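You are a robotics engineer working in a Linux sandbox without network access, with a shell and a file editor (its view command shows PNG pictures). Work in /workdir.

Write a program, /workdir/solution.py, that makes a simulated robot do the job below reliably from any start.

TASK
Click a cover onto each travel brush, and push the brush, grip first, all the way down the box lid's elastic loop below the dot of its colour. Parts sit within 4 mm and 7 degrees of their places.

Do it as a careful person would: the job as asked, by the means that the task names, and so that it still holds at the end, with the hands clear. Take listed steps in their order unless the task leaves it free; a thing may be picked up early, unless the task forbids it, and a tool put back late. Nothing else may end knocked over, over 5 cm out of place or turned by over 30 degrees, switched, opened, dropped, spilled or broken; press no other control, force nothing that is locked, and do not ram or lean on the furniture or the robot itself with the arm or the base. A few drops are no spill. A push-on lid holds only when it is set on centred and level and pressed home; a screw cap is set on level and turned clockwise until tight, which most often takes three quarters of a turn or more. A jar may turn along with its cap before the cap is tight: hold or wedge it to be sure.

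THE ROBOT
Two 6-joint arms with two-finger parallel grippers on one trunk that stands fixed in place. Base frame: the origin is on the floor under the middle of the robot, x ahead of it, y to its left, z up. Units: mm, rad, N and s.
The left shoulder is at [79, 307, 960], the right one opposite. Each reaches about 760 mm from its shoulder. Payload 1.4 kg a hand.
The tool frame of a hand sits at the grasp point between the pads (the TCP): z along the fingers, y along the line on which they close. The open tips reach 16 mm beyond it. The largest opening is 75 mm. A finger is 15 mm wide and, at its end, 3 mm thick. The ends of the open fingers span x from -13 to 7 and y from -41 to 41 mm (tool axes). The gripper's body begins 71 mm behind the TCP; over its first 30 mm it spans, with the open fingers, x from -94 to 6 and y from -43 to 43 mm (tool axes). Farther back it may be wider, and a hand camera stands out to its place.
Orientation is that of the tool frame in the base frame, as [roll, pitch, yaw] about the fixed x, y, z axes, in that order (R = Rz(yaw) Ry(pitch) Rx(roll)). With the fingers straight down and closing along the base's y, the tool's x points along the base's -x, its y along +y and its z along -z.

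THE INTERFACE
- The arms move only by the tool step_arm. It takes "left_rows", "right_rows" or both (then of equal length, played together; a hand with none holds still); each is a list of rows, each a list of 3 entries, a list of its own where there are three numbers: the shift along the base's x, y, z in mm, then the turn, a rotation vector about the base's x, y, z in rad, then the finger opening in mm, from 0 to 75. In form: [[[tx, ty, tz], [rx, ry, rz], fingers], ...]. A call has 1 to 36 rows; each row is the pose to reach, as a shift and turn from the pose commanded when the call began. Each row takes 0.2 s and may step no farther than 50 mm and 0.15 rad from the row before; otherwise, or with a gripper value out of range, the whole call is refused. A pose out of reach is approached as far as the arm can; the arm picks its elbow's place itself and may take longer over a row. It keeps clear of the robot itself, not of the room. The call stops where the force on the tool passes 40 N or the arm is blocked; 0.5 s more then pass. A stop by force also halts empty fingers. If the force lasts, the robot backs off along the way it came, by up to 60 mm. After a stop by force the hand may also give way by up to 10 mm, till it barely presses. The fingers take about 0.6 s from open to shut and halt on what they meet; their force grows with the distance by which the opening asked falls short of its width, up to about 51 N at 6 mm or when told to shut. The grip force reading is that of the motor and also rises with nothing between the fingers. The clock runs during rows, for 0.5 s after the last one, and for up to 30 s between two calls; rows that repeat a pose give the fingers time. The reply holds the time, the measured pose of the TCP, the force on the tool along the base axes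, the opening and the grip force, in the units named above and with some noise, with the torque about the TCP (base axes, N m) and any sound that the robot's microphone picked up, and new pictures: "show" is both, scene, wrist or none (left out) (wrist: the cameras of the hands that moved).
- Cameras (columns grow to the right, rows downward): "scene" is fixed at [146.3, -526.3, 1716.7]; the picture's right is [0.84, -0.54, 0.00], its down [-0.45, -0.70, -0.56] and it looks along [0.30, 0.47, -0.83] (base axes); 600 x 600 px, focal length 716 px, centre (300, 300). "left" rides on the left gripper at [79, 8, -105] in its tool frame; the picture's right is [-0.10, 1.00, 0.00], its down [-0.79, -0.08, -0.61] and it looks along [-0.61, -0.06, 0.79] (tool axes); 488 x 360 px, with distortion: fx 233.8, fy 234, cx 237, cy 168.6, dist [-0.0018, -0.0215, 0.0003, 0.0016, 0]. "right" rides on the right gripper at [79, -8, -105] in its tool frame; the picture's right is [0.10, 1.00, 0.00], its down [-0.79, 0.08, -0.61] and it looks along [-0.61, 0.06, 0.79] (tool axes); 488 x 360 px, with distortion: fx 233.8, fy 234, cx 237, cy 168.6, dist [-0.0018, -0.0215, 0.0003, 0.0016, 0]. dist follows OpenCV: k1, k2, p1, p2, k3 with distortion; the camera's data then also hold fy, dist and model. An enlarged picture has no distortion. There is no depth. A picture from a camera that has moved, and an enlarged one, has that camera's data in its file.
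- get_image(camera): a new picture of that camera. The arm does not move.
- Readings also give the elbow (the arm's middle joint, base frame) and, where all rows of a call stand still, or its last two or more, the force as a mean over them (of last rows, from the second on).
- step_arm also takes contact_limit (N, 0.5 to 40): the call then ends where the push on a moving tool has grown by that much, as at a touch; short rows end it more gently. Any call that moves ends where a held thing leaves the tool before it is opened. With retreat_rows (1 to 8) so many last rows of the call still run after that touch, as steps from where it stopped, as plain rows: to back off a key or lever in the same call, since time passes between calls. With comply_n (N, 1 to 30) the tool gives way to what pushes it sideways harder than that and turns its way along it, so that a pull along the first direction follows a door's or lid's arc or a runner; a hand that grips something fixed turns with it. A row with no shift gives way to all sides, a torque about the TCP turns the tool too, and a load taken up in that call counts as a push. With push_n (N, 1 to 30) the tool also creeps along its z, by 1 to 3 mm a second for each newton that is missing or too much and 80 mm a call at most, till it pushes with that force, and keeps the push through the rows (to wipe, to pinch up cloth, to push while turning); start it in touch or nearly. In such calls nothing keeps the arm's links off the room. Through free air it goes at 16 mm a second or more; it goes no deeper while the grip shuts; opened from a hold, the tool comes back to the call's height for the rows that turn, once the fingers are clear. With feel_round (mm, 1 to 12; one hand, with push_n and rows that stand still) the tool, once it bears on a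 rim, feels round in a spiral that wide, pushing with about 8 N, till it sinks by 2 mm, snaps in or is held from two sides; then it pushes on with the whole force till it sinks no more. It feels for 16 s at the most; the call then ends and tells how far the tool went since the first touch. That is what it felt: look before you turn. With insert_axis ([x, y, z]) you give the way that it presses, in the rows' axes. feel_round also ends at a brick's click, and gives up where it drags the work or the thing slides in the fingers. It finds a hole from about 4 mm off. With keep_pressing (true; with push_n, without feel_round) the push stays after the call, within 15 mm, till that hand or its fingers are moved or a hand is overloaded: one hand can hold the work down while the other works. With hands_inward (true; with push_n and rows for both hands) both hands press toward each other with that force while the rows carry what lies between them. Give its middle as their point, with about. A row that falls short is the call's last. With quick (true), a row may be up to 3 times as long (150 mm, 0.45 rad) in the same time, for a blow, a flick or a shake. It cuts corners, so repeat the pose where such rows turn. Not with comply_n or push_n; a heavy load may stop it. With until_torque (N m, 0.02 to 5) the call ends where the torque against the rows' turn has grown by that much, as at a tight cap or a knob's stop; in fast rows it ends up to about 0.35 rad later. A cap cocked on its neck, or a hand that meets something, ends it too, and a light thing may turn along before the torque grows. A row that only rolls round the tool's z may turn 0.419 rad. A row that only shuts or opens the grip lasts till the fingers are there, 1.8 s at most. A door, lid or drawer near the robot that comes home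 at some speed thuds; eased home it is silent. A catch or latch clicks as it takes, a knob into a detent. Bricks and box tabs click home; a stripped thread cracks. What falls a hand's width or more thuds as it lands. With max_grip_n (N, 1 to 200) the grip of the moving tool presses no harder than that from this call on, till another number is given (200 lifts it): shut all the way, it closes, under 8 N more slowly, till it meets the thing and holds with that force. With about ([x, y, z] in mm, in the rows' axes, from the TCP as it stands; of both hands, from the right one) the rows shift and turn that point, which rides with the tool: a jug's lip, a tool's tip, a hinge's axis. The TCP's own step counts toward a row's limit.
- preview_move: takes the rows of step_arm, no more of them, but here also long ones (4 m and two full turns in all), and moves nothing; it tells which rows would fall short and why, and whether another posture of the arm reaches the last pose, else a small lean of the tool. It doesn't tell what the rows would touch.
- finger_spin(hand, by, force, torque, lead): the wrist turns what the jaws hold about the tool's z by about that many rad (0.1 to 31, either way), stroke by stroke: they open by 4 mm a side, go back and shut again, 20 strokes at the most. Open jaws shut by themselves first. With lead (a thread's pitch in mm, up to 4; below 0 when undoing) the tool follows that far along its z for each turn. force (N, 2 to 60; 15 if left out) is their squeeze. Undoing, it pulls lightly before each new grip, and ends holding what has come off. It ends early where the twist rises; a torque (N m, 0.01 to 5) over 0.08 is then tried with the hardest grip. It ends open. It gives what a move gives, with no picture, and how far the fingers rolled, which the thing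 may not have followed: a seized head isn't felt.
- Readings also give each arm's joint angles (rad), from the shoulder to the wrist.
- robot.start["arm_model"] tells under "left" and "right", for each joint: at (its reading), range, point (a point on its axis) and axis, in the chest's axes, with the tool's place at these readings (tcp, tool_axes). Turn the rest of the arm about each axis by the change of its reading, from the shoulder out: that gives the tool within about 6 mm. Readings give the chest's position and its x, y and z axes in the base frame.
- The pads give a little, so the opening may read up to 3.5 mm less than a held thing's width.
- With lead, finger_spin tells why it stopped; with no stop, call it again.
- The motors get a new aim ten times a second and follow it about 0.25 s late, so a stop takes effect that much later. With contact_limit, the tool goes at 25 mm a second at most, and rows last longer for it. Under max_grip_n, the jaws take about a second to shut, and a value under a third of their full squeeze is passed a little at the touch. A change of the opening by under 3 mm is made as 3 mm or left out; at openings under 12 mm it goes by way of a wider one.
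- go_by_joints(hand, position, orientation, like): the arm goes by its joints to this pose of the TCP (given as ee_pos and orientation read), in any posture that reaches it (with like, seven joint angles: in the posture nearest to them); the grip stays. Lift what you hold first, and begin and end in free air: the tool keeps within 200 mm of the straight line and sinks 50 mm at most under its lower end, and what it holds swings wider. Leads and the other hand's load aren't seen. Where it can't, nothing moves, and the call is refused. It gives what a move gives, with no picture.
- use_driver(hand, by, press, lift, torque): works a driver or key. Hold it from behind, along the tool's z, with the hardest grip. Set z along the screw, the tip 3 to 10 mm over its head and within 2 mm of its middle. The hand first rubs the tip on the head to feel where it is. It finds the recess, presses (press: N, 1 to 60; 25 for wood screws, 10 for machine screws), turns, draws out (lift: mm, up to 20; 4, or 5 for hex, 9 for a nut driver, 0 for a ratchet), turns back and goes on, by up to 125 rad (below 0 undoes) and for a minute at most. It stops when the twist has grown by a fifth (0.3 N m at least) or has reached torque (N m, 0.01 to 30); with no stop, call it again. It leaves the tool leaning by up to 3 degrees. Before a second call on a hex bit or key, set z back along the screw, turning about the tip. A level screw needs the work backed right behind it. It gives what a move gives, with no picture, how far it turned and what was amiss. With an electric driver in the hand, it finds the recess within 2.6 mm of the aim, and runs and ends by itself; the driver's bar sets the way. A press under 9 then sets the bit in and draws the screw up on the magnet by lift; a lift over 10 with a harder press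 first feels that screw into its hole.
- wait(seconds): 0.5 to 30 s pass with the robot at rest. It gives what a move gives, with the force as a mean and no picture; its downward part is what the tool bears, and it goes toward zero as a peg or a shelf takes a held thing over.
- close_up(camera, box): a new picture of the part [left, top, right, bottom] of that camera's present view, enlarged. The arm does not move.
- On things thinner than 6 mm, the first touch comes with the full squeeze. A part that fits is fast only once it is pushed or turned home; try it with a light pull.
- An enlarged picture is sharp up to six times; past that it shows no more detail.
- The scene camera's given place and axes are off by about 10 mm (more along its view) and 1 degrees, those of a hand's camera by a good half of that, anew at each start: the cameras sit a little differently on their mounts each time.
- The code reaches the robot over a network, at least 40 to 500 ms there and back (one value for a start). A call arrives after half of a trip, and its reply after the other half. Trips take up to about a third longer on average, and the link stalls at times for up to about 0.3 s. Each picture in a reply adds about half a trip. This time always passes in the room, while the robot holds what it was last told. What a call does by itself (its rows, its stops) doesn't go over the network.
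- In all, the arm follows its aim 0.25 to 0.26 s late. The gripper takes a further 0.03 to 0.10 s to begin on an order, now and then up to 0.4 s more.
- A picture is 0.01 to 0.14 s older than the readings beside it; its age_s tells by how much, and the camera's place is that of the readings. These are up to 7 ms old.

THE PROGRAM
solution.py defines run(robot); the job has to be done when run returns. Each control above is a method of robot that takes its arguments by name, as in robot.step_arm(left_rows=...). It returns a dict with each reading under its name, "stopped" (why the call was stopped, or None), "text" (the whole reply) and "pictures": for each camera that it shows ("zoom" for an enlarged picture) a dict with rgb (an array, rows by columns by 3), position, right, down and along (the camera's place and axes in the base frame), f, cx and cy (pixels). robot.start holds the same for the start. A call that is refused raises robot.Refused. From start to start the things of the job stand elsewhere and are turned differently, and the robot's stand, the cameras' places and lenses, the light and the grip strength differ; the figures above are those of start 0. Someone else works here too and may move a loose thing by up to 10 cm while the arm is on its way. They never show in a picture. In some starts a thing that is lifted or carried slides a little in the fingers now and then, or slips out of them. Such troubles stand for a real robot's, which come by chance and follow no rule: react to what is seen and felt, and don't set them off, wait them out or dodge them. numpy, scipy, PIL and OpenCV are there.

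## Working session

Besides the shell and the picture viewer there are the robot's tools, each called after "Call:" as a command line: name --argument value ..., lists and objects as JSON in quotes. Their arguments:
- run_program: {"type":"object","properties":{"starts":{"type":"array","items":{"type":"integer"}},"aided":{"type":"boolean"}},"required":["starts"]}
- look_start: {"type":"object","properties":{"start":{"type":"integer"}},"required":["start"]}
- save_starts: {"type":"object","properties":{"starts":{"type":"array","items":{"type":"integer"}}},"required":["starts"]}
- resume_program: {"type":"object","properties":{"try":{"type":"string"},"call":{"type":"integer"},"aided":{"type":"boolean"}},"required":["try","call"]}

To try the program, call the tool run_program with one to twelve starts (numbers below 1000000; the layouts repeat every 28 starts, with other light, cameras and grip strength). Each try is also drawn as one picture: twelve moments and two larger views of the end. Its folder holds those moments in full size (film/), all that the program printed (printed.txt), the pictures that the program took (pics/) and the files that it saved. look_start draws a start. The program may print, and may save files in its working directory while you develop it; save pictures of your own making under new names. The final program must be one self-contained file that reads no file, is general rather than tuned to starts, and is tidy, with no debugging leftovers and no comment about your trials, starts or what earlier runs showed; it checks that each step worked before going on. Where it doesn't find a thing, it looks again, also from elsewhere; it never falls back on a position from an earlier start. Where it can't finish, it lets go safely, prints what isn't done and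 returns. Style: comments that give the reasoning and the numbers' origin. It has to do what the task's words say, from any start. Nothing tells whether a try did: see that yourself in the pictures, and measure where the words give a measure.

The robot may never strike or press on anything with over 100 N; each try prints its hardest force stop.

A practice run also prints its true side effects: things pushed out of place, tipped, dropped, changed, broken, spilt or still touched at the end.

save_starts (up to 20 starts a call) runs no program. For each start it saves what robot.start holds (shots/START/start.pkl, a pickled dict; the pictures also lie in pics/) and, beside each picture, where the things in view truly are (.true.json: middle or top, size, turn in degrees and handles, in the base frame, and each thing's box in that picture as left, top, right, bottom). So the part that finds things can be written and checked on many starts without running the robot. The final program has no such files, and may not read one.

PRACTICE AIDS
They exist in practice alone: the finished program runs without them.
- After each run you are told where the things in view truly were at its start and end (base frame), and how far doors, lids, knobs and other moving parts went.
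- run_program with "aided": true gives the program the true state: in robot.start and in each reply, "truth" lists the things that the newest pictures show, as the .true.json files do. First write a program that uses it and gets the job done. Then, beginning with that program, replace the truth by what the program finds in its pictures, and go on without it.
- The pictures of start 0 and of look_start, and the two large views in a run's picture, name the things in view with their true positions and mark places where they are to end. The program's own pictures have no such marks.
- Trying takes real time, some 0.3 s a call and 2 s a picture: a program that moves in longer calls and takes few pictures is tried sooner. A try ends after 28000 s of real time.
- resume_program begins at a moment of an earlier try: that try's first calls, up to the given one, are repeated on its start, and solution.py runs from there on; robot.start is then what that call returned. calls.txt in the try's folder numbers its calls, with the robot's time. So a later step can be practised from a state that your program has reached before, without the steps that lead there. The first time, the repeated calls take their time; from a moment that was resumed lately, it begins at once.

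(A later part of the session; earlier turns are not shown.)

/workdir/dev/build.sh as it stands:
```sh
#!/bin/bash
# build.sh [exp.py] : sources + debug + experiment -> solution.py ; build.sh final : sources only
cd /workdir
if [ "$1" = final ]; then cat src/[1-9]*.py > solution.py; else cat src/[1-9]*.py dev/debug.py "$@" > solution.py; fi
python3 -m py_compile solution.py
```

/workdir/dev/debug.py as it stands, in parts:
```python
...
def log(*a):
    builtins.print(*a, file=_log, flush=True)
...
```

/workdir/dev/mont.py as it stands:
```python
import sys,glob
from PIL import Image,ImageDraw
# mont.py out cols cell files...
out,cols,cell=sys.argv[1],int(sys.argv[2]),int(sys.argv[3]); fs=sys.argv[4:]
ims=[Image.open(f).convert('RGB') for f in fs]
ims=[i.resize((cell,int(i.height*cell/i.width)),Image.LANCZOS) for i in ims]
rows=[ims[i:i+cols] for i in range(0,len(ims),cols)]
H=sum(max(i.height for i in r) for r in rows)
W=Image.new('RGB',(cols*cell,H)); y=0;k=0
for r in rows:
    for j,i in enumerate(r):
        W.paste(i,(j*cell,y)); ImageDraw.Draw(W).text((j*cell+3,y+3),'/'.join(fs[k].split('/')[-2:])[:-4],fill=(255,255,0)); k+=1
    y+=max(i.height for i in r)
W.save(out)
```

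```bash
cd /workdir; cat src/7_mend.py src/8_run.py; cat dev/debug.py; cat dev/e8.py
```

```text
# ---------------------------------------------------------------- Putting things right

class Mending(Steps):
    """Steps for a part that has slipped out, sits badly in the fingers or lies amiss in its loop."""

    def ground(self, x, y):
        """Where the axis of a part would be that lies at x, y: on the table, in the box or in its lid."""
        tray, slope = self.frame('tray'), self.est['slope'][0]
        u, v, _ = np.moveaxis(tray.inv()(np.stack([x, y, 0 * x], -1)), -1, 0)
        inside = (abs(v) < 88) & (u > -220) & (u < 180)
        lining = HINGE + u * np.tan(slope) + (FLOOR + RADIUS) / np.cos(slope)
        return np.stack([x, y, tray.p[2] + np.where(inside & (u > 0), lining, RADIUS + 6 * inside)], -1)

    def streaks(self, view):
        """Frames of covers that would explain the yellowest streaks in a view from above."""
        for name in self.NAMES:
            parts = boxes(name, self.holds[name])
            for corners in parts[-4 - sum(map(bool, self.holds[name])):][4:] if name == 'lid' else parts:
                view.hide(self.frame(name)(grid(*np.transpose(corners))), 2)
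        cell = 2.0
        x, y = np.meshgrid(np.arange(120, 800, cell), np.arange(-600, 600, cell))
        uv = view.project(self.ground(x, y))
        seen, yellow = view.sees(uv), view.sample(view.tones, uv)[..., 2]
        i, j = np.meshgrid(*[np.arange(-22, 23) * cell] * 2)
        found = []
        for turn in np.arange(0, 180, 6):
            u, v = i * np.cos(rad(turn)) + j * np.sin(rad(turn)), j * np.cos(rad(turn)) - i * np.sin(rad(turn))
            strips = [((abs(u) < 36) & (abs(v - side) < 4)).astype(float) for side in (0, -12, 12)]
            shown = [cv2.filter2D(seen * 1.0, -1, strip) for strip in strips]
            middle, *flanks = (cv2.filter2D(seen * yellow * 1.0, -1, s) / (n + 10) for s, n in zip(strips, shown))
            ridge = (middle - np.maximum(*flanks)) * (shown[0] > 0.6 * strips[0].sum())
            found += [(ridge[k], x[k], y[k], turn) for k in peaks(ridge, 0.06)]
        for *at, turn in apart(found, 25, 5):
            a, b = (self.ground(*(at + d * ahead(turn)[:2])) for d in (-25, 25))
            yield along((a + b) / 2, unit(b - a), -Z) * Pose(-COVER / 2 * Z)

    def recognise(self, arm, guess):
        """The kind and frame of the part that lies about where a cover is guessed, or None."""
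        view = self.view(arm, guess([-GRIP * Z, (COVER + GRIP) * Z]), 20)
        turned = guess * Pose(COVER * Z, rv(np.pi * X))
        fits = [(kind, fit_part(view, kind, pose, COVER / 2, [2, 3, 6, 0.03, 0.01, 0.001]))
                for kind in ('cover', 'covered') for pose in (guess, turned)]
        fits = [(kind, fit) for kind, fit in fits
                if fit.share('cover') > 0.6 and (kind == 'cover' or fit.share('grip') > 0.55)]
        if not fits:
            return None
        kind, fit = max(fits, key=lambda pair: pair[1].hits.sum())
        return kind, fit.pose

    def search(self):
        """Look over the table for a part that lies about, and pick it up. False if there is none."""
        for dx, (arm, y) in itertools.product((0, 90, -70), ((self.right, -50), (self.left, 190), (self.right, -280))):
            self.park(arm.other)
            arm.opening = 75
            self.hover(arm, 300 + dx, y)
            for guess in self.streaks(self.view(arm)):
                found = self.recognise(arm, guess)
                if found and self.pick_up(*found):
                    return True
        return False

    def pick_up(self, kind, part):
        """Take a lying part with the side grip, if a hand can. A grip of the left hand, or one the
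        wrong way round, serves only to lay the part down where the right hand can take it well."""
        for sign, arm, roll, angle in itertools.product((1, -1), (self.right, self.left), (0, 10, -10, 20, -20),
                                                        (90, 100, 80, 110, 70, 120)):
            seat, faced = side_seat(sign * angle), along(part.p, part.R[:, 2], -sign * Z) * Pose(R=rv(Z * rad(roll)))
            goal = faced * seat.inv()
            if self.fits(arm, [goal + 10 * Z, goal.back(30), goal.back(70), goal + 80 * Z], 1, OPEN):
                self.park(arm.other)
                self.approach(arm, kind, faced, seat, 70)
                arm.line(arm.pose() + 80 * Z, 6)
                return True
        return False

    def lay_down(self, arm):
        """Put the held part into the box, where it cannot roll off, as flat and as low as the grip
        allows, and with its top away from the right arm."""
        spot = self.frame('tray')([-75, 0, 6 + RADIUS + 1])
        self.park(arm.other)
        for rise, tilt, turn, side in itertools.product((0, 15, 40), range(90, -46, -15), (0, 30, -30, 75, -75), (0, 180)):
            part = Pose(spot, rv(Z * rad(self.right.heading(spot) + turn)) @ rv(Y * rad(tilt)) @ rv(Z * rad(side)))
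            part = part * Pose(-np.mean(ENDS[arm.load]) * Z)
            goal = (part + Z * (rise + spot[2] - part(axis_points(arm.load))[:, 2].min())) * arm.seat.inv()
            if self.fits(arm, [goal + 5 * Z, goal + 60 * Z], 3, OPEN):
                self.travel(arm, goal + 60 * Z)
                arm.line(goal, 5)
                return self.let_go(arm, 70 * Z, 22)
        raise Trouble(f'the {arm.hand} hand cannot lay its part down')

    def take_out(self, k):
        """Draw a brush that lies amiss back out of its loop, to be pushed in anew."""
        arm, seat = self.right, self.seat_for(k)
        self.park(self.left)
        self.approach(arm, 'covered', self.frame('lid') * self.in_lid(k, self.butts[k], FLOOR + RADIUS), seat, 70)
        for n, step in ((FLOOR + RADIUS + 1, 2.5), (30, 8)):
            arm.retreat = self.at_loop(k, 52, n, arm.seat)
            arm.line(arm.retreat, step)
        arm.retreat, self.holds['lid'][k] = None, None


# ---------------------------------------------------------------- The whole job

class Job(Mending):
    def __init__(self, robot):
        super().__init__(robot)
        self.uncalibrated = [self.left, self.right]
        self.setbacks = 0  # troubles since the work last got on
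        self.lost = 0  # parts that were searched for in vain

    def missing(self):
        """How many of the four covers are neither in a known place nor in a hand."""
        placed = [kind for kinds in self.holds.values() for kind in kinds if kind != 'brush']
        return 4 - sum(map(bool, placed + [self.left.load, self.right.load]))

    def prepare(self):
        """Find out whatever is not known, at the start and after a trouble."""
        while self.uncalibrated:
            self.calibrate(self.uncalibrated[0])
            self.uncalibrated.pop(0)
        for name in self.NAMES:
            if name not in self.known:
                self.find(name)
        for name in self.NAMES:
            if name in self.unsure and not (name == 'pegs' and self.right.load):  # the left hand is too far off
                self.take_stock(name)

    def carry_on(self, arm):
        """Take the part in this hand on to its next stage, as far as the grip on it allows."""
        self.check_load(arm)
        angle, height = slant(arm.seat), held_at(arm.seat)
        by_top = 0 < angle < 65 and height > 35
        by_side = arm is self.right and 65 <= angle < 130 and height > 0  # lower down, the loop would be in the way
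        if self.setbacks >= 5 or not (by_top or by_side):
            self.lay_down(arm)
        elif arm.load == 'cover' and by_top:
            self.set_cover(arm)
        elif arm.load == 'cover':
            self.hand_over(arm, top_seat(25))
        elif arm is self.left:
            self.pass_to_right()
        else:
            self.push_in()

    def step(self):
        """Do the next thing that the state of the work calls for; False when nothing is left."""
        if self.right.load or self.left.load:
            self.carry_on(self.right if self.right.load else self.left)
        elif 'amiss' in self.holds['lid']:
            self.take_out(self.holds['lid'].index('amiss'))
        elif self.missing() > self.lost:
            self.lost += not self.search()
        elif 'covered' in self.holds['stand']:
            self.take_cover()
        elif self.brushes() and any(self.holds['pegs']):
            self.fetch_cover()
        else:
            return False
        return True

    def regroup(self):
        """After a trouble: open a hand that holds nothing, back out of tight places, doubt the stock."""
        self.unsure = set(self.NAMES)
        for arm in (self.left, self.right):
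            if arm.load:
                arm.grip(0)
            if arm.empty or not arm.load:
                arm.load = None
                arm.grip(max(arm.opening, OPEN))
        for arm in (self.left, self.right):
            retreat, arm.retreat = arm.retreat, None
            if retreat:
                arm.line(retreat, 5)

    def attempt(self, action, *arguments):
        """Whether the action came off."""
        try:
            action(*arguments)
        except (Trouble, self.robot.Refused) as why:
            print('Trouble:', why)
            return False
        return True

    def work(self):
        """A smooth job takes about 20 steps; the limits only keep a hopeless one from going on for ever."""
        for _ in range(100):
            try:
                if self.setbacks:
                    self.regroup()
                self.prepare()
                if not self.step():
                    return
                self.setbacks = 0
            except (Trouble, self.robot.Refused) as why:
                print('Trouble:', why)
                self.setbacks += 1
                if self.setbacks == 9:
                    return

    def finish(self):
        """Put down what is still held, take the hands away and tell how the job stands."""
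        if self.setbacks:
            self.attempt(self.regroup)
        for arm in (self.left, self.right):
            if arm.load and not self.attempt(self.lay_down, arm):
                print(f'The {arm.hand} hand keeps its part, for want of a safe place.')
            self.attempt(self.park, arm)
        undone = [str(4 - k) for k in (3, 2, 1, 0) if self.holds['lid'][k] != 'home']
        if undone:
            print(f"Not done: no covered brush is home in loop {', '.join(undone)} (from the left).")
        else:
            print('Done: a covered brush of the right colour was seen at the bottom of each loop.')


def run(robot):
    job = Job(robot)
    job.work()
    job.finish()


# ================= DEBUG (development only) =================
import pickle, time, builtins, sys, traceback
np.set_printoptions(precision=2, suppress=True, linewidth=200)
_log = open('log.txt', 'w')
def log(*a):
    builtins.print(*a, file=_log, flush=True)
class D: count = 0; calls = 0; last = None; truth = None; job = None; tag = ''; keep = False
def print(*a):
    builtins.print(*a); log('PRINT', f'c{D.calls}', *a)
def overlay(view, model, pose, scale=1.5):
    im = cv2.resize(view.rgb, None, fx=scale, fy=scale, interpolation=cv2.INTER_CUBIC).copy()
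    fr = cv2.resize(view.free, im.shape[1::-1], interpolation=cv2.INTER_NEAREST)
    cv2.drawContours(im, cv2.findContours(fr, cv2.RETR_LIST, cv2.CHAIN_APPROX_NONE)[0], -1, (0, 160, 255), 1)
    if model is not None:
        P, uv, n, tag = trace(view, model, pose)
        if len(P):
            d, g = seek(view, uv, n, 2)
            for p, dd, gg in zip(uv, d, g):
                cv2.circle(im, tuple(((p + .5) * scale * 8 - 4).astype(int)), 9, (0, 255, 0) if abs(dd) < 1.2 and gg > .04 else (255, 0, 255), -1, cv2.LINE_AA, 3)
    return im
def save(name, im):
    D.count += 1
    cv2.imwrite(f'{D.count:03d}_{name}.jpg', np.ascontiguousarray(im[..., ::-1]), [1, 88])
def dump(name, view, **more):
    g = D.job
    pickle.dump(dict(pic=dict(rgb=view.rgb, f=view.f, cx=view.centre[0] + .5, cy=view.centre[1] + .5), p=view.cam.p, R=view.cam.R, free=view.free,
                     x=g.est.x, holds={k: list(v) for k, v in g.holds.items()}, hues=list(g.hues), **more), open(f'{D.count:03d}_{name}.pkl', 'wb'))
def report(name, views, model, fit, pose, about):
    save(name, np.hstack([overlay(v, model, fit.pose) for v in views]))
    if fit.score < 0.55 or D.keep: dump(name, views[0], fp=fit.pose.p, fR=fit.pose.R, pp=pose.p, pR=pose.R)
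    moved = fit.pose.minus(pose, about) @ np.kron(np.eye(2), pose.R) * [1, 1, 1, 57, 57, 57]
    log(f'   [{D.count:03d} c{D.calls}] {name} score {fit.score:.2f} n {len(fit.hits)} at', fit.pose.p.round(1), 'sd', np.sqrt(np.diag(fit.cov))[:3].round(1), 'moved', moved.round(1))
_locate = locate
def locate(views, model, pose, about, *a, **k):
    fit = _locate(views, model, pose, about, *a, **k)
    f = sys._getframe(1)
    if f.f_code.co_name in ('sight', 'calibrate'): report(f.f_locals.get('name', 'fingers'), views, model, fit, pose, about)
    return fit
_fit_part = fit_part
def fit_part(view, kind, pose, height, deviations, low=-GRIP):
    fit = _fit_part(view, kind, pose, height, deviations, low)
    if sys._getframe(1).f_code.co_name == 'measure' or sys._getframe(2).f_code.co_name == 'recognise' and fit.share('cover') > 0.45: log('      shares', kind, *['%s %.2f' % (t, fit.share(t)) for t in ('cover', 'cover.', 'grip')], 'sum %.0f' % fit.hits.sum()) if D.keep else 0; report(kind + (str(fit.variant) if kind == 'brush' else ''), [view], lambda s: draw_part(s, kind, low, fit.variant), fit, pose, height * Z)
    return fit
def patch(cls, name, before=None, after=None):
    f = getattr(cls, name)
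    def w(self, *a, **k):
        if before: before(self, *a, **k)
        r = f(self, *a, **k)
        if after: after(self, r, *a, **k)
        return r
    setattr(cls, name, w)
def _called(self, r, name, **k):
    D.job = self; D.calls += 1
    if 'left_ee_pos' in r: D.last = r
    if r.get('truth'): D.truth = r['truth']
    if r.get('stopped'): log('   STOP', D.calls, r['stopped'])
    for s in r['text'].split('\n'):
        if any(w in s.lower() for w in ('click', 'sound', 'thud', 'short', 'slid', 'slip', 'heard')): log('   TEXT', D.calls, s[:300])
patch(Rig, 'call', after=_called)
def _brief(g): return ' '.join(''.join('-' if not x else {'covered': 'C'}.get(x, x[0]) for x in g.holds[n]) for n in ('pegs', 'stand', 'lid'))
for _n in ('fetch_cover', 'set_cover', 'take_cover', 'click', 'hand_over', 'push_in', 'take_stock', 'find', 'regroup', 'pick_up', 'search', 'lay_down', 'take_out', 'approach', 'finish'):
    if hasattr(Job, _n):
        patch(Job, _n, before=lambda s, *a, n=_n, **k: log(f'== {n} c{D.calls} t{D.last["clock"] if D.last else 0}', *[getattr(x, 'hand', x) for x in a if not isinstance(x, Pose)], _brief(s)))
patch(Rig, 'check_load', after=lambda s, r, arm: log('      seat', arm.hand, 'h %.1f' % held_at(arm.seat), arm.seat(held_at(arm.seat) * Z).round(1), 'slant %.1f' % slant(arm.seat), 'gap', arm.gap))
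patch(Steps, 'take_top', before=lambda s, arm, name, k, seat, heading: log('      take_top', name, k, 'slant %.0f heading %.0f' % (slant(seat), heading)))
patch(Steps, 'loop_for', after=lambda s, r, c: log('      hue %.0f ->' % np.degrees(hue(c)), r, c))
def _stock(s, r, name, view, frame):
    dump('stock_' + name, view, fp=frame.p, fR=frame.R); log('      STOCK', name, r, s.holds[name])
patch(Steps, 'read_lid', after=_stock); patch(Steps, 'read_block', after=_stock)
def _line(arm, r, goal, *a, **k):
    n = sys._getframe(2).f_code.co_name
    F = np.array(r[arm.hand + '_contact_force'])
    if n == 'push_home':
        lid = arm.rig.frame('lid'); log(f'      c{D.calls} push aim', lid.inv()((goal * arm.seat)(-GRIP * Z)).round(1), 'at', lid.inv()(arm.part()(-GRIP * Z)).round(1), 'F', (F @ lid.R).round(0))
    if n in ('set_cover', 'lift', 'pick_up'): log(f'      c{D.calls} {n} off', arm.pose().minus(goal, arm.seat.p if arm.load else (0, 0, 0))[:3].round(1), 'F', F)
patch(Arm, 'line', after=_line)
def _dip(tag, ref):
    def show(arm, r, *a, **k):
        f = sys._getframe(2)
        if f.f_code.co_name == 'catch_tip': log(f'      c{D.calls} dip', tag, (arm.pose().minus(f.f_locals[ref], arm.seat.p)[:3] @ rv(Z * rad(arm.heading(arm.pose().p)))).round(1))
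    return show
_follow, _settled = _dip('off', 'end'), _dip('from', 'start')
patch(Arm, 'follow', after=_follow); patch(Arm, 'settle', after=_settled)
def scene(g, name, P=(400, 0, 800), size=750):
    c = g.robot.start['pictures']['scene']; d = np.array(P) - c['position']; z = d @ c['along']
    u = c['cx'] + c['f'] * (d @ c['right']) / z; v = c['cy'] + c['f'] * (d @ c['down']) / z; h = min(300, size / 2 * c['f'] / z)
    u = np.clip(u, h, 600 - h); v = np.clip(v, h, 600 - h)
    save(name, g.call('close_up', camera='scene', box=[float(x) for x in (u - h, v - h, u + h, v + h)])['pictures']['zoom']['rgb'])
def _trouble(g):
    scene(g, 'trouble')
    for arm in (g.left, g.right): save('trouble_' + arm.hand, overlay(arm.look(), None, None))
patch(Job, 'regroup', before=_trouble)
def run(robot):
    g = Job(robot); D.keep = True
    for a in (g.left, g.right): a.opening = 75; a.resync(robot.start)
    g.prepare()
    for dx, (arm, y) in itertools.product((0, 90), ((g.right, -50), (g.left, 190), (g.right, -280))):
        g.park(arm.other); g.hover(arm, 300 + dx, y)
        v = g.view(arm); im = v.rgb.copy(); dump('wide', v)
        guesses = list(g.streaks(v))
        for s in guesses: cv2.line(im, *[tuple(int(c) for c in v.project(s(h * Z))) for h in (0, 80)], (255, 0, 255), 1)
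        v.rgb = im; save('streaks', overlay(v, None, None))
        for s in guesses:
            r = g.recognise(arm, s); log('##', arm.hand, dx, y, s(40 * Z).round(0), r and (r[0], r[1](40 * Z).round(0), r[1].R[:, 2].round(2)))
```

Call:
resume_program --try "017_start0" --call 109

```text
start 0: the program crashed; ended at 217 s after 0 calls; force stops 0; side effects: none; picture: runs/024_start0/film.png
truly, at the start (base frame, mm): walnut sketch box middle [440.0, -140.0, 760.0], turned -90.0 degrees; red travel brush middle [471.0, 75.0, 798.0], turned -80.0 degrees; yellow travel brush middle [456.0, 154.0, 799.0], turned -80.0 degrees; green travel brush middle [478.0, 36.0, 800.0], turned -80.0 degrees; blue travel brush middle [463.0, 114.0, 801.0], turned -80.0 degrees; brass travel cover middle [488.0, -292.0, 798.0], turned -95.0 degrees; brass travel cover middle [485.0, -332.0, 798.0], turned -95.0 degrees; brass travel cover middle [481.0, -372.0, 798.0], turned -95.0 degrees; brass travel cover middle [477.0, -412.0, 798.0], turned -95.0 degrees; label middle [666.0, 445.0, 815.0], turned -90.0 degrees; drilled brush stand middle [467.0, 95.0, 757.0], turned -80.0 degrees; cover peg block middle [483.0, -352.0, 759.0], turned -95.0 degrees; teal mailer right front ear middle [527.0, 690.0, 741.0], turned to -0.0 degrees (shut 90.0, open 0.0); teal mailer right inner wall middle [610.0, 623.0, 741.0], turned to 0.0 degrees (shut 90.0, open 0.0)
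truly, at the end (base frame, mm): walnut sketch box middle [440.0, -140.0, 760.0], turned -90.0 degrees; red travel brush middle [471.0, 75.0, 798.0], turned -80.0 degrees; yellow travel brush middle [456.0, 154.0, 799.0], turned -80.0 degrees; green travel brush middle [478.0, 36.0, 800.0], turned -80.0 degrees; blue travel brush middle [463.0, 114.0, 801.0], turned -80.0 degrees; brass travel cover middle [383.0, -291.0, 746.0], turned -81.0 degrees; brass travel cover middle [454.0, -114.0, 752.0], turned -63.0 degrees; brass travel cover middle [419.0, -7.0, 746.0], turned -80.0 degrees; brass travel cover middle [484.0, -356.0, 764.0], turned 82.0 degrees; cover peg block middle [476.0, -351.0, 759.0], turned -95.0 degrees; drilled brush stand middle [467.0, 95.0, 757.0], turned -80.0 degrees; blue brush loop middle [582.0, -191.0, 795.0], slid to -0.0 (shut 0.0, open 3.0)
truly, parts that move: teal mailer right front ear turns from 90 (shut) to 0 (open) degrees: -0 at the start, -0 to -0 on the way, -0 at the end; teal mailer right inner wall turns from 90 (shut) to 0 (open) degrees: 0 at the start, 0 to 0 on the way, 0 at the end; red brush loop slides from 0 (shut) to 3 (open) mm: -0 at the start, -0 to -0 on the way, -0 at the end; blue brush loop slides from 0 (shut) to 3 (open) mm: -0 at the start, -0 to -0 on the way, -0 at the end; green brush loop slides from 0 (shut) to 3 (open) mm: -0 at the start, -0 to -0 on the way, -0 at the end; yellow brush loop slides from 0 (shut) to 3 (open) mm: -0 at the start, -0 to -0 on the way, -0 at the end; walnut box lid turns from 0 (shut) to 145 (open) degrees: 145 at the start, 145 to 145 on the way, 145 at the end; third toggle clip turns from 0 (shut) to 115 (open) degrees: 115 at the start, 115 to 115 on the way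, 115 at the end
Traceback (most recent call last):
  File "solution.py", line 1756, in run
    g = Job(robot); D.keep = True
  File "solution.py", line 1548, in __init__
    super().__init__(robot)
    ~~~~~~~~~~~~~~~~^^^^^^^
  File "solution.py", line 1081, in __init__
    super().__init__(robot)
    ~~~~~~~~~~~~~~~~^^^^^^^
  File "solution.py", line 860, in __init__
    self.left, self.right = Arm(self, 'left'), Arm(self, 'right')
                            ~~~^^^^^^^^^^^^^^
  File "solution.py", line 577, in __init__
    picture = start['pictures'][hand]
              ~~~~~~~~~~~~~~~~~^^^^^^
KeyError: 'left'
```

```bash
cd /workdir; cat > dev/resume.py <<'EOF'
def fresh_start(robot):
    s = robot.start
    s['pictures'] = dict(s.get('pictures') or {})
    for h in ('left', 'right', 'scene'):
        if h not in s['pictures']:
            s['pictures'][h] = robot.get_image(camera=h)['pictures'][h]
    log('start keys', list(s))
EOF
sed -i 's/    g = Job(robot); D.keep = True/    fresh_start(robot); g = Job(robot); D.keep = True/' dev/e8.py; dev/build.sh dev/resume.py dev/e8.py
```

```text
(no output)
```

Call:
resume_program --try "017_start0" --call 109

```text
start 0: the program crashed; ended at 269 s after 48 calls; force stops 0; side effects: none; picture: runs/025_start0/film.png
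truly, at the start (base frame, mm): walnut sketch box middle [440.0, -140.0, 760.0], turned -90.0 degrees; red travel brush middle [471.0, 75.0, 798.0], turned -80.0 degrees; yellow travel brush middle [456.0, 154.0, 799.0], turned -80.0 degrees; green travel brush middle [478.0, 36.0, 800.0], turned -80.0 degrees; blue travel brush middle [463.0, 114.0, 801.0], turned -80.0 degrees; brass travel cover middle [488.0, -292.0, 798.0], turned -95.0 degrees; brass travel cover middle [485.0, -332.0, 798.0], turned -95.0 degrees; brass travel cover middle [481.0, -372.0, 798.0], turned -95.0 degrees; brass travel cover middle [477.0, -412.0, 798.0], turned -95.0 degrees; label middle [666.0, 445.0, 815.0], turned -90.0 degrees; drilled brush stand middle [467.0, 95.0, 757.0], turned -80.0 degrees; cover peg block middle [483.0, -352.0, 759.0], turned -95.0 degrees; teal mailer right front ear middle [527.0, 690.0, 741.0], turned to -0.0 degrees (shut 90.0, open 0.0); teal mailer right inner wall middle [610.0, 623.0, 741.0], turned to 0.0 degrees (shut 90.0, open 0.0)
truly, at the end (base frame, mm): walnut sketch box middle [440.0, -140.0, 760.0], turned -90.0 degrees; red travel brush middle [471.0, 75.0, 798.0], turned -80.0 degrees; yellow travel brush middle [456.0, 154.0, 799.0], turned -80.0 degrees; green travel brush middle [478.0, 36.0, 800.0], turned -80.0 degrees; blue travel brush middle [463.0, 114.0, 801.0], turned -80.0 degrees; brass travel cover middle [383.0, -291.0, 746.0], turned -81.0 degrees; brass travel cover middle [454.0, -114.0, 752.0], turned -63.0 degrees; brass travel cover middle [419.0, -7.0, 746.0], turned -80.0 degrees; brass travel cover middle [484.0, -356.0, 764.0], turned 82.0 degrees; cover peg block middle [476.0, -351.0, 759.0],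 turned -95.0 degrees; blue brush loop middle [582.0, -191.0, 795.0], slid to -0.0 (shut 0.0, open 3.0); drilled brush stand middle [467.0, 95.0, 757.0], turned -80.0 degrees; green brush loop middle [582.0, -157.0, 795.0], slid to -0.0 (shut 0.0, open 3.0)
truly, parts that move: teal mailer right front ear turns from 90 (shut) to 0 (open) degrees: -0 at the start, -0 to -0 on the way, -0 at the end; teal mailer right inner wall turns from 90 (shut) to 0 (open) degrees: 0 at the start, 0 to 0 on the way, 0 at the end; blue brush loop slides from 0 (shut) to 3 (open) mm: -0 at the start, -0 to -0 on the way, -0 at the end; green brush loop slides from 0 (shut) to 3 (open) mm: -0 at the start, -0 to -0 on the way, -0 at the end; yellow brush loop slides from 0 (shut) to 3 (open) mm: -0 at the start, -0 to -0 on the way, -0 at the end; red brush loop slides from 0 (shut) to 3 (open) mm: -0 at the start, -0 to -0 on the way, -0 at the end; walnut box lid turns from 0 (shut) to 145 (open) degrees: 145 at the start, 145 to 145 on the way, 145 at the end
Traceback (most recent call last):
  File "solution.py", line 1765, in run
    g.prepare()
    ~~~~~~~~~^^
  File "solution.py", line 1565, in prepare
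    self.find(name)
    ~~~~~~~~~^^^^^^
  File "solution.py", line 1710, in w
    r = f(self, *a, **k)
  File "solution.py", line 1028, in find
    raise Trouble(f'the {self.NAMES[name]} was not found')
<run_path>.Trouble: the peg block was not found
```

```bash
cd /workdir/runs/025_start0; cat log.txt; ls
```

```text
start keys ['stopped', 'text', 'clock', 'left_ee_pos', 'left_orientation', 'left_contact_force', 'left_mean force', 'left_wrist_torque', 'left_finger_gap', 'left_gripper_force', 'left_joint angles', 'left_elbow', 'right_ee_pos', 'right_orientation', 'right_contact_force', 'right_mean force', 'right_wrist_torque', 'right_finger_gap', 'right_gripper_force', 'right_joint angles', 'right_elbow', "right joints allow a turn about the tool's z of", 'chest position', 'chest axes', 'pictures', 'arm_model']
   [001 c4] fingers score 0.80 n 112 at [-0.5  0.7 -1.3] sd [0.2 0.1 0.3] moved [-0.5  0.7 -1.3 -0.  -0.  -0.1]
   [002 c6] fingers score 0.76 n 112 at [ 0.1 -0.1  0.2] sd [0.1 0.1 0.1] moved [ 0.1 -0.   0.2 -0.1  0.  -0.1]
   [003 c8] fingers score 0.83 n 112 at [ 7.1  1.  -4.9] sd [0.1 0.1 0.2] moved [ 7.1  1.  -4.9  0.1 -0.1 -0.1]
   [004 c10] fingers score 0.79 n 112 at [ 0.1 -0.   0.3] sd [0.1 0.1 0.1] moved [ 0.1 -0.   0.3  0.  -0.1  0. ]
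== find c10 t228.5 stand cccc bbbb ----
   [005 c14] stand score 0.81 n 176 at [472.4  81.4 746.9] sd [1.  0.4 1.4] moved [ 3.6  5.5  6.8 -1.1 -2.2  2.4]
== find c14 t233.7 pegs cccc bbbb ----
   [006 c18] pegs score 0.34 n 277 at [ 462.5 -349.5  736.2] sd [1.3 0.5 2. ] moved [ 8.4 -2.5 -1.   2.7  2.8  2.6]
   [007 c19] pegs score 0.43 n 331 at [449.6  78.9 747.1] sd [1.8 2.9 2.9] moved [-5.  -7.3  9.9 -1.7 -1.2 -3.6]
   [008 c20] pegs score 0.31 n 345 at [ 355.2 -141.3  766.9] sd [0.5 0.6 1.3] moved [-5.1 -6.7 29.7  2.3 -0.5  0.4]
   [009 c21] pegs score 0.22 n 171 at [822.7 401.6 736. ] sd [22.7 28.  13.8] moved [ 4.4  0.5 -1.2 -0.8  1.3  2.3]
   [010 c24] pegs score 0.33 n 348 at [ 463.7 -344.7  733.6] sd [1.7 0.3 2. ] moved [ 9.   1.1 -3.6 -1.6  2.2 -1. ]
   [011 c25] pegs score 0.40 n 321 at [431.   51.8 769.8] sd [1.3 2.  1.5] moved [-26.4 -31.9  32.5  -3.2  -2.8   0.1]
   [012 c26] pegs score 0.23 n 347 at [ 223.  -476.2  766.8] sd [0.3 0.9 1.2] moved [-2.   3.7 29.6  0.2 -1.7 -0.3]
   [013 c27] pegs score 0.31 n 331 at [ 368.6 -113.6  743. ] sd [1.  1.3 1.5] moved [15.  22.   5.8  0.7 -2.6 -0.2]
   [014 c30] pegs score 0.37 n 356 at [ 466.1 -349.2  733.7] sd [0.7 0.3 1.3] moved [ -0.4   1.5  -4.2  -3.2 -10.8  -0.9]
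   [015 c31] pegs score 0.47 n 224 at [463.3 102.7 748.9] sd [1.7 3.9 3.6] moved [ 6.9 16.6 11.7  1.7 -3.8  4.8]
   [016 c32] pegs score 0.18 n 208 at [761.2 372.  720. ] sd [5.8 7.8 3.7] moved [-26.2  -5.1 -17.2  -1.7   1.7  12.1]
   [017 c33] pegs score 0.30 n 358 at [ 369.2 -149.   736.7] sd [0.3 0.7 1.2] moved [  4.5 -12.6  -0.4  -0.6  -1.2  -0.5]
   [018 c36] pegs score 0.50 n 296 at [467.2 105.6 728.1] sd [1.8 2.1 2.4] moved [21.9 -0.4 -9.2  3.7  3.9 13.4]
   [019 c37] pegs score 0.40 n 208 at [ 470.8 -354.4  726. ] sd [1.4 0.9 2. ] moved [ 19.2  -5.7 -11.2  -1.1   0.6  -6. ]
   [020 c38] pegs score 0.31 n 332 at [ 389.9 -162.6  773. ] sd [1.  0.3 1.5] moved [ 31.2 -20.4  35.7  -3.6  -4.4  -2.4]
   [021 c39] pegs score 0.26 n 216 at [233.8 133.4 687.8] sd [0.8 3.9 4.3] moved [  1.3  30.6 -49.4  -1.1  -2.2  -9.3]
   [022 c42] pegs score 0.38 n 298 at [ 462.6 -345.3  742.8] sd [1.3 0.4 2. ] moved [ 0.3  2.7  5.6 -0.1  3.1  0.5]
   [023 c43] pegs score 0.21 n 219 at [791.9 368.9 722.6] sd [12.  15.2  7. ] moved [ -2.1  20.9 -14.7  -1.   -5.2   2.7]
   [024 c44] pegs score 0.43 n 118 at [481.  129.  722.2] sd [4.7 8.6 6.1] moved [ 12.8  38.1 -15.   -1.9  -0.3   7.8]
   [025 c45] pegs score 0.19 n 241 at [824.9 415.6 700.9] sd [10.  12.8  6.1] moved [ -3.6  -7.  -36.2  -1.1  -0.8  -9.3]
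001_fingers.jpg
001_fingers.pkl
002_fingers.jpg
002_fingers.pkl
003_fingers.jpg
003_fingers.pkl
004_fingers.jpg
004_fingers.pkl
005_stand.jpg
005_stand.pkl
006_pegs.jpg
006_pegs.pkl
007_pegs.jpg
007_pegs.pkl
008_pegs.jpg
008_pegs.pkl
009_pegs.jpg
009_pegs.pkl
010_pegs.jpg
010_pegs.pkl
011_pegs.jpg
011_pegs.pkl
012_pegs.jpg
012_pegs.pkl
013_pegs.jpg
013_pegs.pkl
014_pegs.jpg
014_pegs.pkl
015_pegs.jpg
015_pegs.pkl
016_pegs.jpg
016_pegs.pkl
017_pegs.jpg
017_pegs.pkl
018_pegs.jpg
018_pegs.pkl
019_pegs.jpg
019_pegs.pkl
020_pegs.jpg
020_pegs.pkl
021_pegs.jpg
021_pegs.pkl
022_pegs.jpg
022_pegs.pkl
023_pegs.jpg
023_pegs.pkl
024_pegs.jpg
024_pegs.pkl
025_pegs.jpg
025_pegs.pkl
calls.txt
film
film.png
log.txt
pics
printed.txt
solution.py
```

View /workdir/runs/025_start0/006_pegs.jpg

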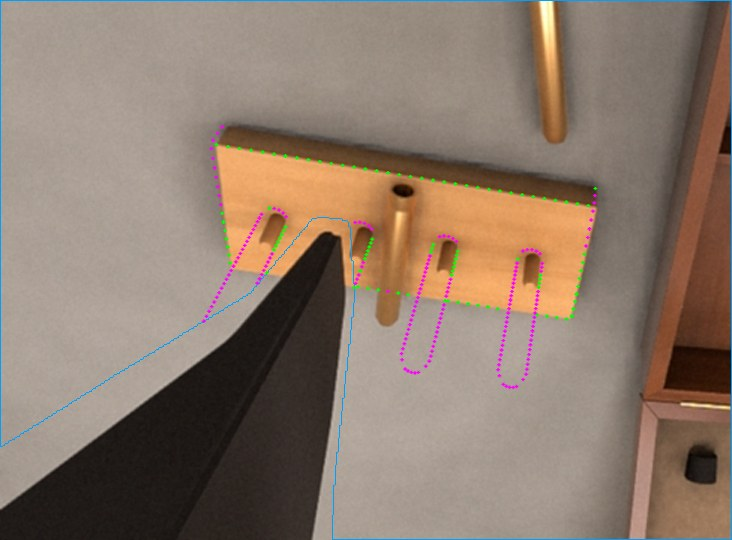

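```bash
cd /workdir; sed -i "s/    g.prepare()/    g.holds['pegs'] = [None] * 4; g.prepare()/" dev/e8.py; dev/build.sh dev/resume.py dev/e8.py
```

```text
(no output)
```

Call:
resume_program --try "017_start0" --call 109

```text
start 0: the program ran to its end; ended at 340 s after 80 calls; force stops 0; side effects: none; picture: runs/026_start0/film.png
truly, at the start (base frame, mm): walnut sketch box middle [440.0, -140.0, 760.0], turned -90.0 degrees; red travel brush middle [471.0, 75.0, 798.0], turned -80.0 degrees; yellow travel brush middle [456.0, 154.0, 799.0], turned -80.0 degrees; green travel brush middle [478.0, 36.0, 800.0], turned -80.0 degrees; blue travel brush middle [463.0, 114.0, 801.0], turned -80.0 degrees; brass travel cover middle [488.0, -292.0, 798.0], turned -95.0 degrees; brass travel cover middle [485.0, -332.0, 798.0], turned -95.0 degrees; brass travel cover middle [481.0, -372.0, 798.0], turned -95.0 degrees; brass travel cover middle [477.0, -412.0, 798.0], turned -95.0 degrees; label middle [666.0, 445.0, 815.0], turned -90.0 degrees; drilled brush stand middle [467.0, 95.0, 757.0], turned -80.0 degrees; cover peg block middle [483.0, -352.0, 759.0], turned -95.0 degrees; teal mailer right front ear middle [527.0, 690.0, 741.0], turned to -0.0 degrees (shut 90.0, open 0.0); teal mailer right inner wall middle [610.0, 623.0, 741.0], turned to 0.0 degrees (shut 90.0, open 0.0)
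truly, at the end (base frame, mm): walnut sketch box middle [440.0, -140.0, 760.0], turned -90.0 degrees; red travel brush middle [471.0, 75.0, 798.0], turned -80.0 degrees; yellow travel brush middle [456.0, 154.0, 799.0], turned -80.0 degrees; green travel brush middle [478.0, 36.0, 800.0], turned -80.0 degrees; blue travel brush middle [463.0, 114.0, 801.0], turned -80.0 degrees; brass travel cover middle [383.0, -291.0, 746.0], turned -81.0 degrees; brass travel cover middle [454.0, -114.0, 752.0], turned -63.0 degrees; brass travel cover middle [419.0, -7.0, 746.0], turned -80.0 degrees; brass travel cover middle [484.0, -356.0, 764.0], turned 82.0 degrees; cover peg block middle [476.0, -351.0, 759.0], turned -95.0 degrees; blue brush loop middle [582.0, -191.0, 795.0], slid to -0.0 (shut 0.0, open 3.0); green brush loop middle [582.0, -157.0, 795.0], slid to -0.0 (shut 0.0, open 3.0); yellow brush loop middle [582.0, -123.0, 795.0], slid to -0.0 (shut 0.0, open 3.0); walnut box lid middle [647.0, -140.0, 832.0], turned to 145.0 degrees (shut 0.0, open 145.0); red brush loop middle [582.0, -89.0, 795.0], slid to -0.0 (shut 0.0, open 3.0); drilled brush stand middle [467.0, 95.0, 757.0], turned -80.0 degrees
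truly, parts that move: teal mailer right front ear turns from 90 (shut) to 0 (open) degrees: -0 at the start, -0 to -0 on the way, -0 at the end; teal mailer right inner wall turns from 90 (shut) to 0 (open) degrees: 0 at the start, 0 to 0 on the way, 0 at the end; blue brush loop slides from 0 (shut) to 3 (open) mm: -0 at the start, -0 to -0 on the way, -0 at the end; green brush loop slides from 0 (shut) to 3 (open) mm: -0 at the start, -0 to -0 on the way, -0 at the end; yellow brush loop slides from 0 (shut) to 3 (open) mm: -0 at the start, -0 to -0 on the way, -0 at the end; red brush loop slides from 0 (shut) to 3 (open) mm: -0 at the start, -0 to -0 on the way, -0 at the end; walnut box lid turns from 0 (shut) to 145 (open) degrees: 145 at the start, 145 to 145 on the way, 145 at the end
```

```bash
cd /workdir/runs/026_start0; grep -v "fingers" log.txt | cut -c1-150 | head -120; ls *streaks*
```

```text
start keys ['stopped', 'text', 'clock', 'left_ee_pos', 'left_orientation', 'left_contact_force', 'left_mean force', 'left_wrist_torque', 'left_finger_
== find c10 t228.5 stand ---- bbbb ----
   [005 c14] stand score 0.82 n 176 at [471.9  81.4 747. ] sd [1.  0.4 1.4] moved [ 3.1  5.6  7.  -1.1 -2.1  2.5]
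== find c14 t233.7 pegs ---- bbbb ----
   [006 c18] pegs score 0.81 n 94 at [ 465.4 -349.4  733.8] sd [0.9 0.6 1.2] moved [10.6 -0.6 -3.7  0.3  1.9  1. ]
== find c18 t240.7 lid ---- bbbb ----
   [007 c21] lid score 0.87 n 170 at [ 553.2 -140.4  778. ] sd [2.5 0.3 1.8] moved [ 16.3  -1.3 -14.2   0.2   0.4  -0.6]
== take_stock c21 t245.4 stand ---- bbbb ----
   [008 c24] stand score 0.82 n 207 at [460.6  91.1 739. ] sd [0.5 0.2 0.8] moved [ 4.2  5.  -1.1  0.  -1.   0.1]
      STOCK stand True ['brush', 'brush', 'brush', 'brush']
== take_stock c24 t254.8 pegs ---- bbbb ----
   [009 c27] pegs score 0.81 n 102 at [ 474.8 -351.4  738.4] sd [0.4 0.6 0.6] moved [-1.2  0.8 -1.6 -0.1  0.5 -0.1]
      STOCK pegs True [None, None, None, None]
== take_stock c27 t264.9 lid ---- bbbb ----
   [010 c29] lid score 0.90 n 275 at [ 551.4 -139.3  783. ] sd [0.3 0.2 0.5] moved [ 0.3  1.1  2.8  0.7 -0.1  0.2]
      STOCK lid False [None, None, None, None]
   [011 c31] lid score 0.89 n 296 at [ 554.3 -139.8  779.6] sd [0.2 0.3 0.3] moved [-0.  -0.3  0.1  0.1 -0.2 -0.1]
      STOCK lid True [None, None, None, None]
## right 0 -50 [420.  -6. 746.] ('cover', array([424.,  -6., 745.]), array([ 0.98,  0.17, -0.  ]))
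## right 0 -50 [ 380. -292.  746.] ('cover', array([ 384., -291.,  745.]), array([ 0.99,  0.15, -0.  ]))
## right 0 -50 [ 414. -286.  746.] ('cover', array([ 404., -287.,  745.]), array([0.99, 0.16, 0.  ]))
## right 0 -50 [506. 178. 746.] None
## right 0 -50 [528.  78. 746.] None
## left 0 190 [430.  -8. 746.] ('cover', array([408., -12., 745.]), array([ 0.99,  0.16, -0.  ]))
## left 0 190 [548. -84. 767.] None
## left 0 190 [258. 278. 746.] None
## left 0 190 [ 404. -294.  746.] None
## left 0 190 [ 612. -294.  746.] ('covered', array([ 623., -290.,  744.]), array([-0.88,  0.47,  0.  ]))
## right 0 -280 [ 384. -294.  746.] ('cover', array([ 389., -293.,  745.]), array([ 0.99,  0.14, -0.  ]))
## right 0 -280 [526.  72. 746.] None
## right 0 -280 [416. -10. 746.] ('cover', array([425., -10., 746.]), array([0.99, 0.16, 0.  ]))
## right 0 -280 [524.  40. 746.] None
## right 0 -280 [ 426. -292.  746.] None
## right 90 -50 [420.  -6. 746.] ('cover', array([423.,  -6., 746.]), array([ 0.99,  0.17, -0.  ]))
## right 90 -50 [394. -12. 746.] None
## right 90 -50 [520.  34. 746.] None
## right 90 -50 [496. 186. 746.] None
## right 90 -50 [504. 132. 746.] None
## left 90 190 [438.  -8. 746.] None
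## left 90 190 [514. -82. 752.] ('covered', array([518., -72., 749.]), array([ 1., -0.,  0.]))
## left 90 190 [ 682. -168.  860.] None
## left 90 190 [552. -78. 769.] None
## left 90 190 [ 566. -252.  746.] None
## right 90 -280 [518.  52. 746.] None
## right 90 -280 [ 388. -292.  746.] ('cover', array([ 387., -292.,  745.]), array([ 0.99,  0.15, -0.  ]))
## right 90 -280 [418. -10. 746.] ('cover', array([424.,  -9., 745.]), array([0.99, 0.16, 0.  ]))
## right 90 -280 [ 426. -292.  746.] None
## right 90 -280 [560. -92. 774.] ('cover', array([557., -93., 773.]), array([ 0.  ,  1.  , -0.01]))
012_streaks.jpg
013_streaks.jpg
014_streaks.jpg
015_streaks.jpg
016_streaks.jpg
017_streaks.jpg
```

```bash
cd /workdir/runs/026_start0; python3 ../../dev/mont.py /tmp/m.png 3 600 *streaks.jpg; ls
```

```text
001_fingers.jpg
001_fingers.pkl
002_fingers.jpg
002_fingers.pkl
003_fingers.jpg
003_fingers.pkl
004_fingers.jpg
004_fingers.pkl
005_stand.jpg
005_stand.pkl
006_pegs.jpg
006_pegs.pkl
007_lid.jpg
007_lid.pkl
008_stand.jpg
008_stand.pkl
008_stock_stand.pkl
009_pegs.jpg
009_pegs.pkl
009_stock_pegs.pkl
010_lid.jpg
010_lid.pkl
010_stock_lid.pkl
011_lid.jpg
011_lid.pkl
011_stock_lid.pkl
011_wide.pkl
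012_streaks.jpg
012_wide.pkl
013_streaks.jpg
013_wide.pkl
014_streaks.jpg
014_wide.pkl
015_streaks.jpg
015_wide.pkl
016_streaks.jpg
016_wide.pkl
017_streaks.jpg
calls.txt
film
film.png
log.txt
pics
printed.txt
solution.py
```

View /tmp/m.png

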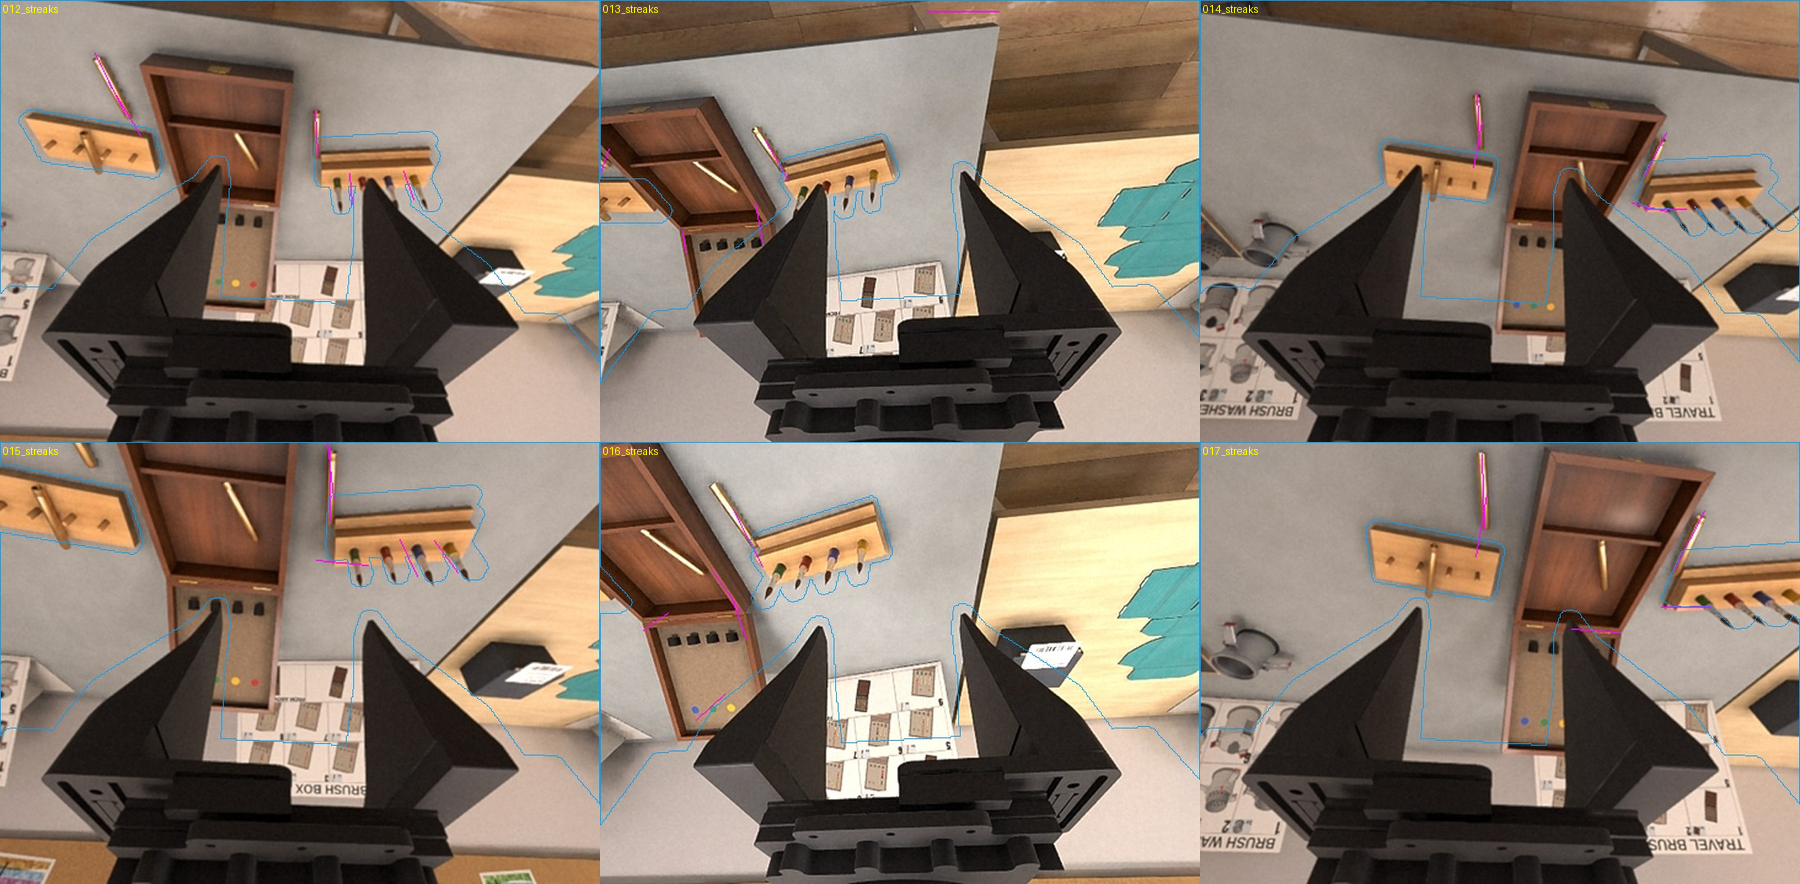

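```bash
cd /workdir; cat dev/offline.py; cat dev/ed.py
```

```text
import glob,pickle,json,sys
src=''.join(open(f).read() for f in sorted(glob.glob('/workdir/src/[1-9]*.py')))
exec(src)
np.set_printoptions(precision=2,suppress=True,linewidth=200)
class Fake:
    Refused=KeyError
    def __init__(s,i): s.start=pickle.load(open(f'/workdir/shots/{i}/start.pkl','rb'))
def layout(i):
    T={}
    for c in ('scene','left','right'):
        t=json.load(open(f'/workdir/shots/{i}/pics/000_{c}.true.json'))
        for x in (t if isinstance(t,list) else t['things']): T[x['name']]=x
    return T
def rig(i):
    g=Job(Fake(i)); T=layout(i)
    if 'walnut sketch box' in T: c=T['walnut sketch box']['centre']; g.est.reset('lid',[c[0]+110,c[1],0],[1,1,1]); g.known.add('lid')
    for n,k in (('stand','drilled brush stand'),('pegs','cover peg block')):
        if k in T: t=T[k]; g.est.reset(n,[*t['centre'][:2],rad(t['yaw']+90)],[1,1,1]); g.known.add(n)
    return g
def load(path,i=0):
    d=pickle.load(open(path,'rb')); g=Job(Fake(i)); g.est.x=d['x']; g.holds=d['holds']; g.hues=d['hues']; g.known=set(g.NAMES)
    v=View(d['pic'],Pose(d['p'],d['R'])); v.free=d['free']
    return g,v,d
def sub(p,*pairs):
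    s=open(p).read()
    for a,b in zip(pairs[::2],pairs[1::2]):
        assert s.count(a)==1,(p,a,s.count(a))
        s=s.replace(a,b)
    open(p,'w').write(s)
def between(p,a,b):
    s=open(p).read(); i=s.index(a); return s[i:s.index(b,i)]
```

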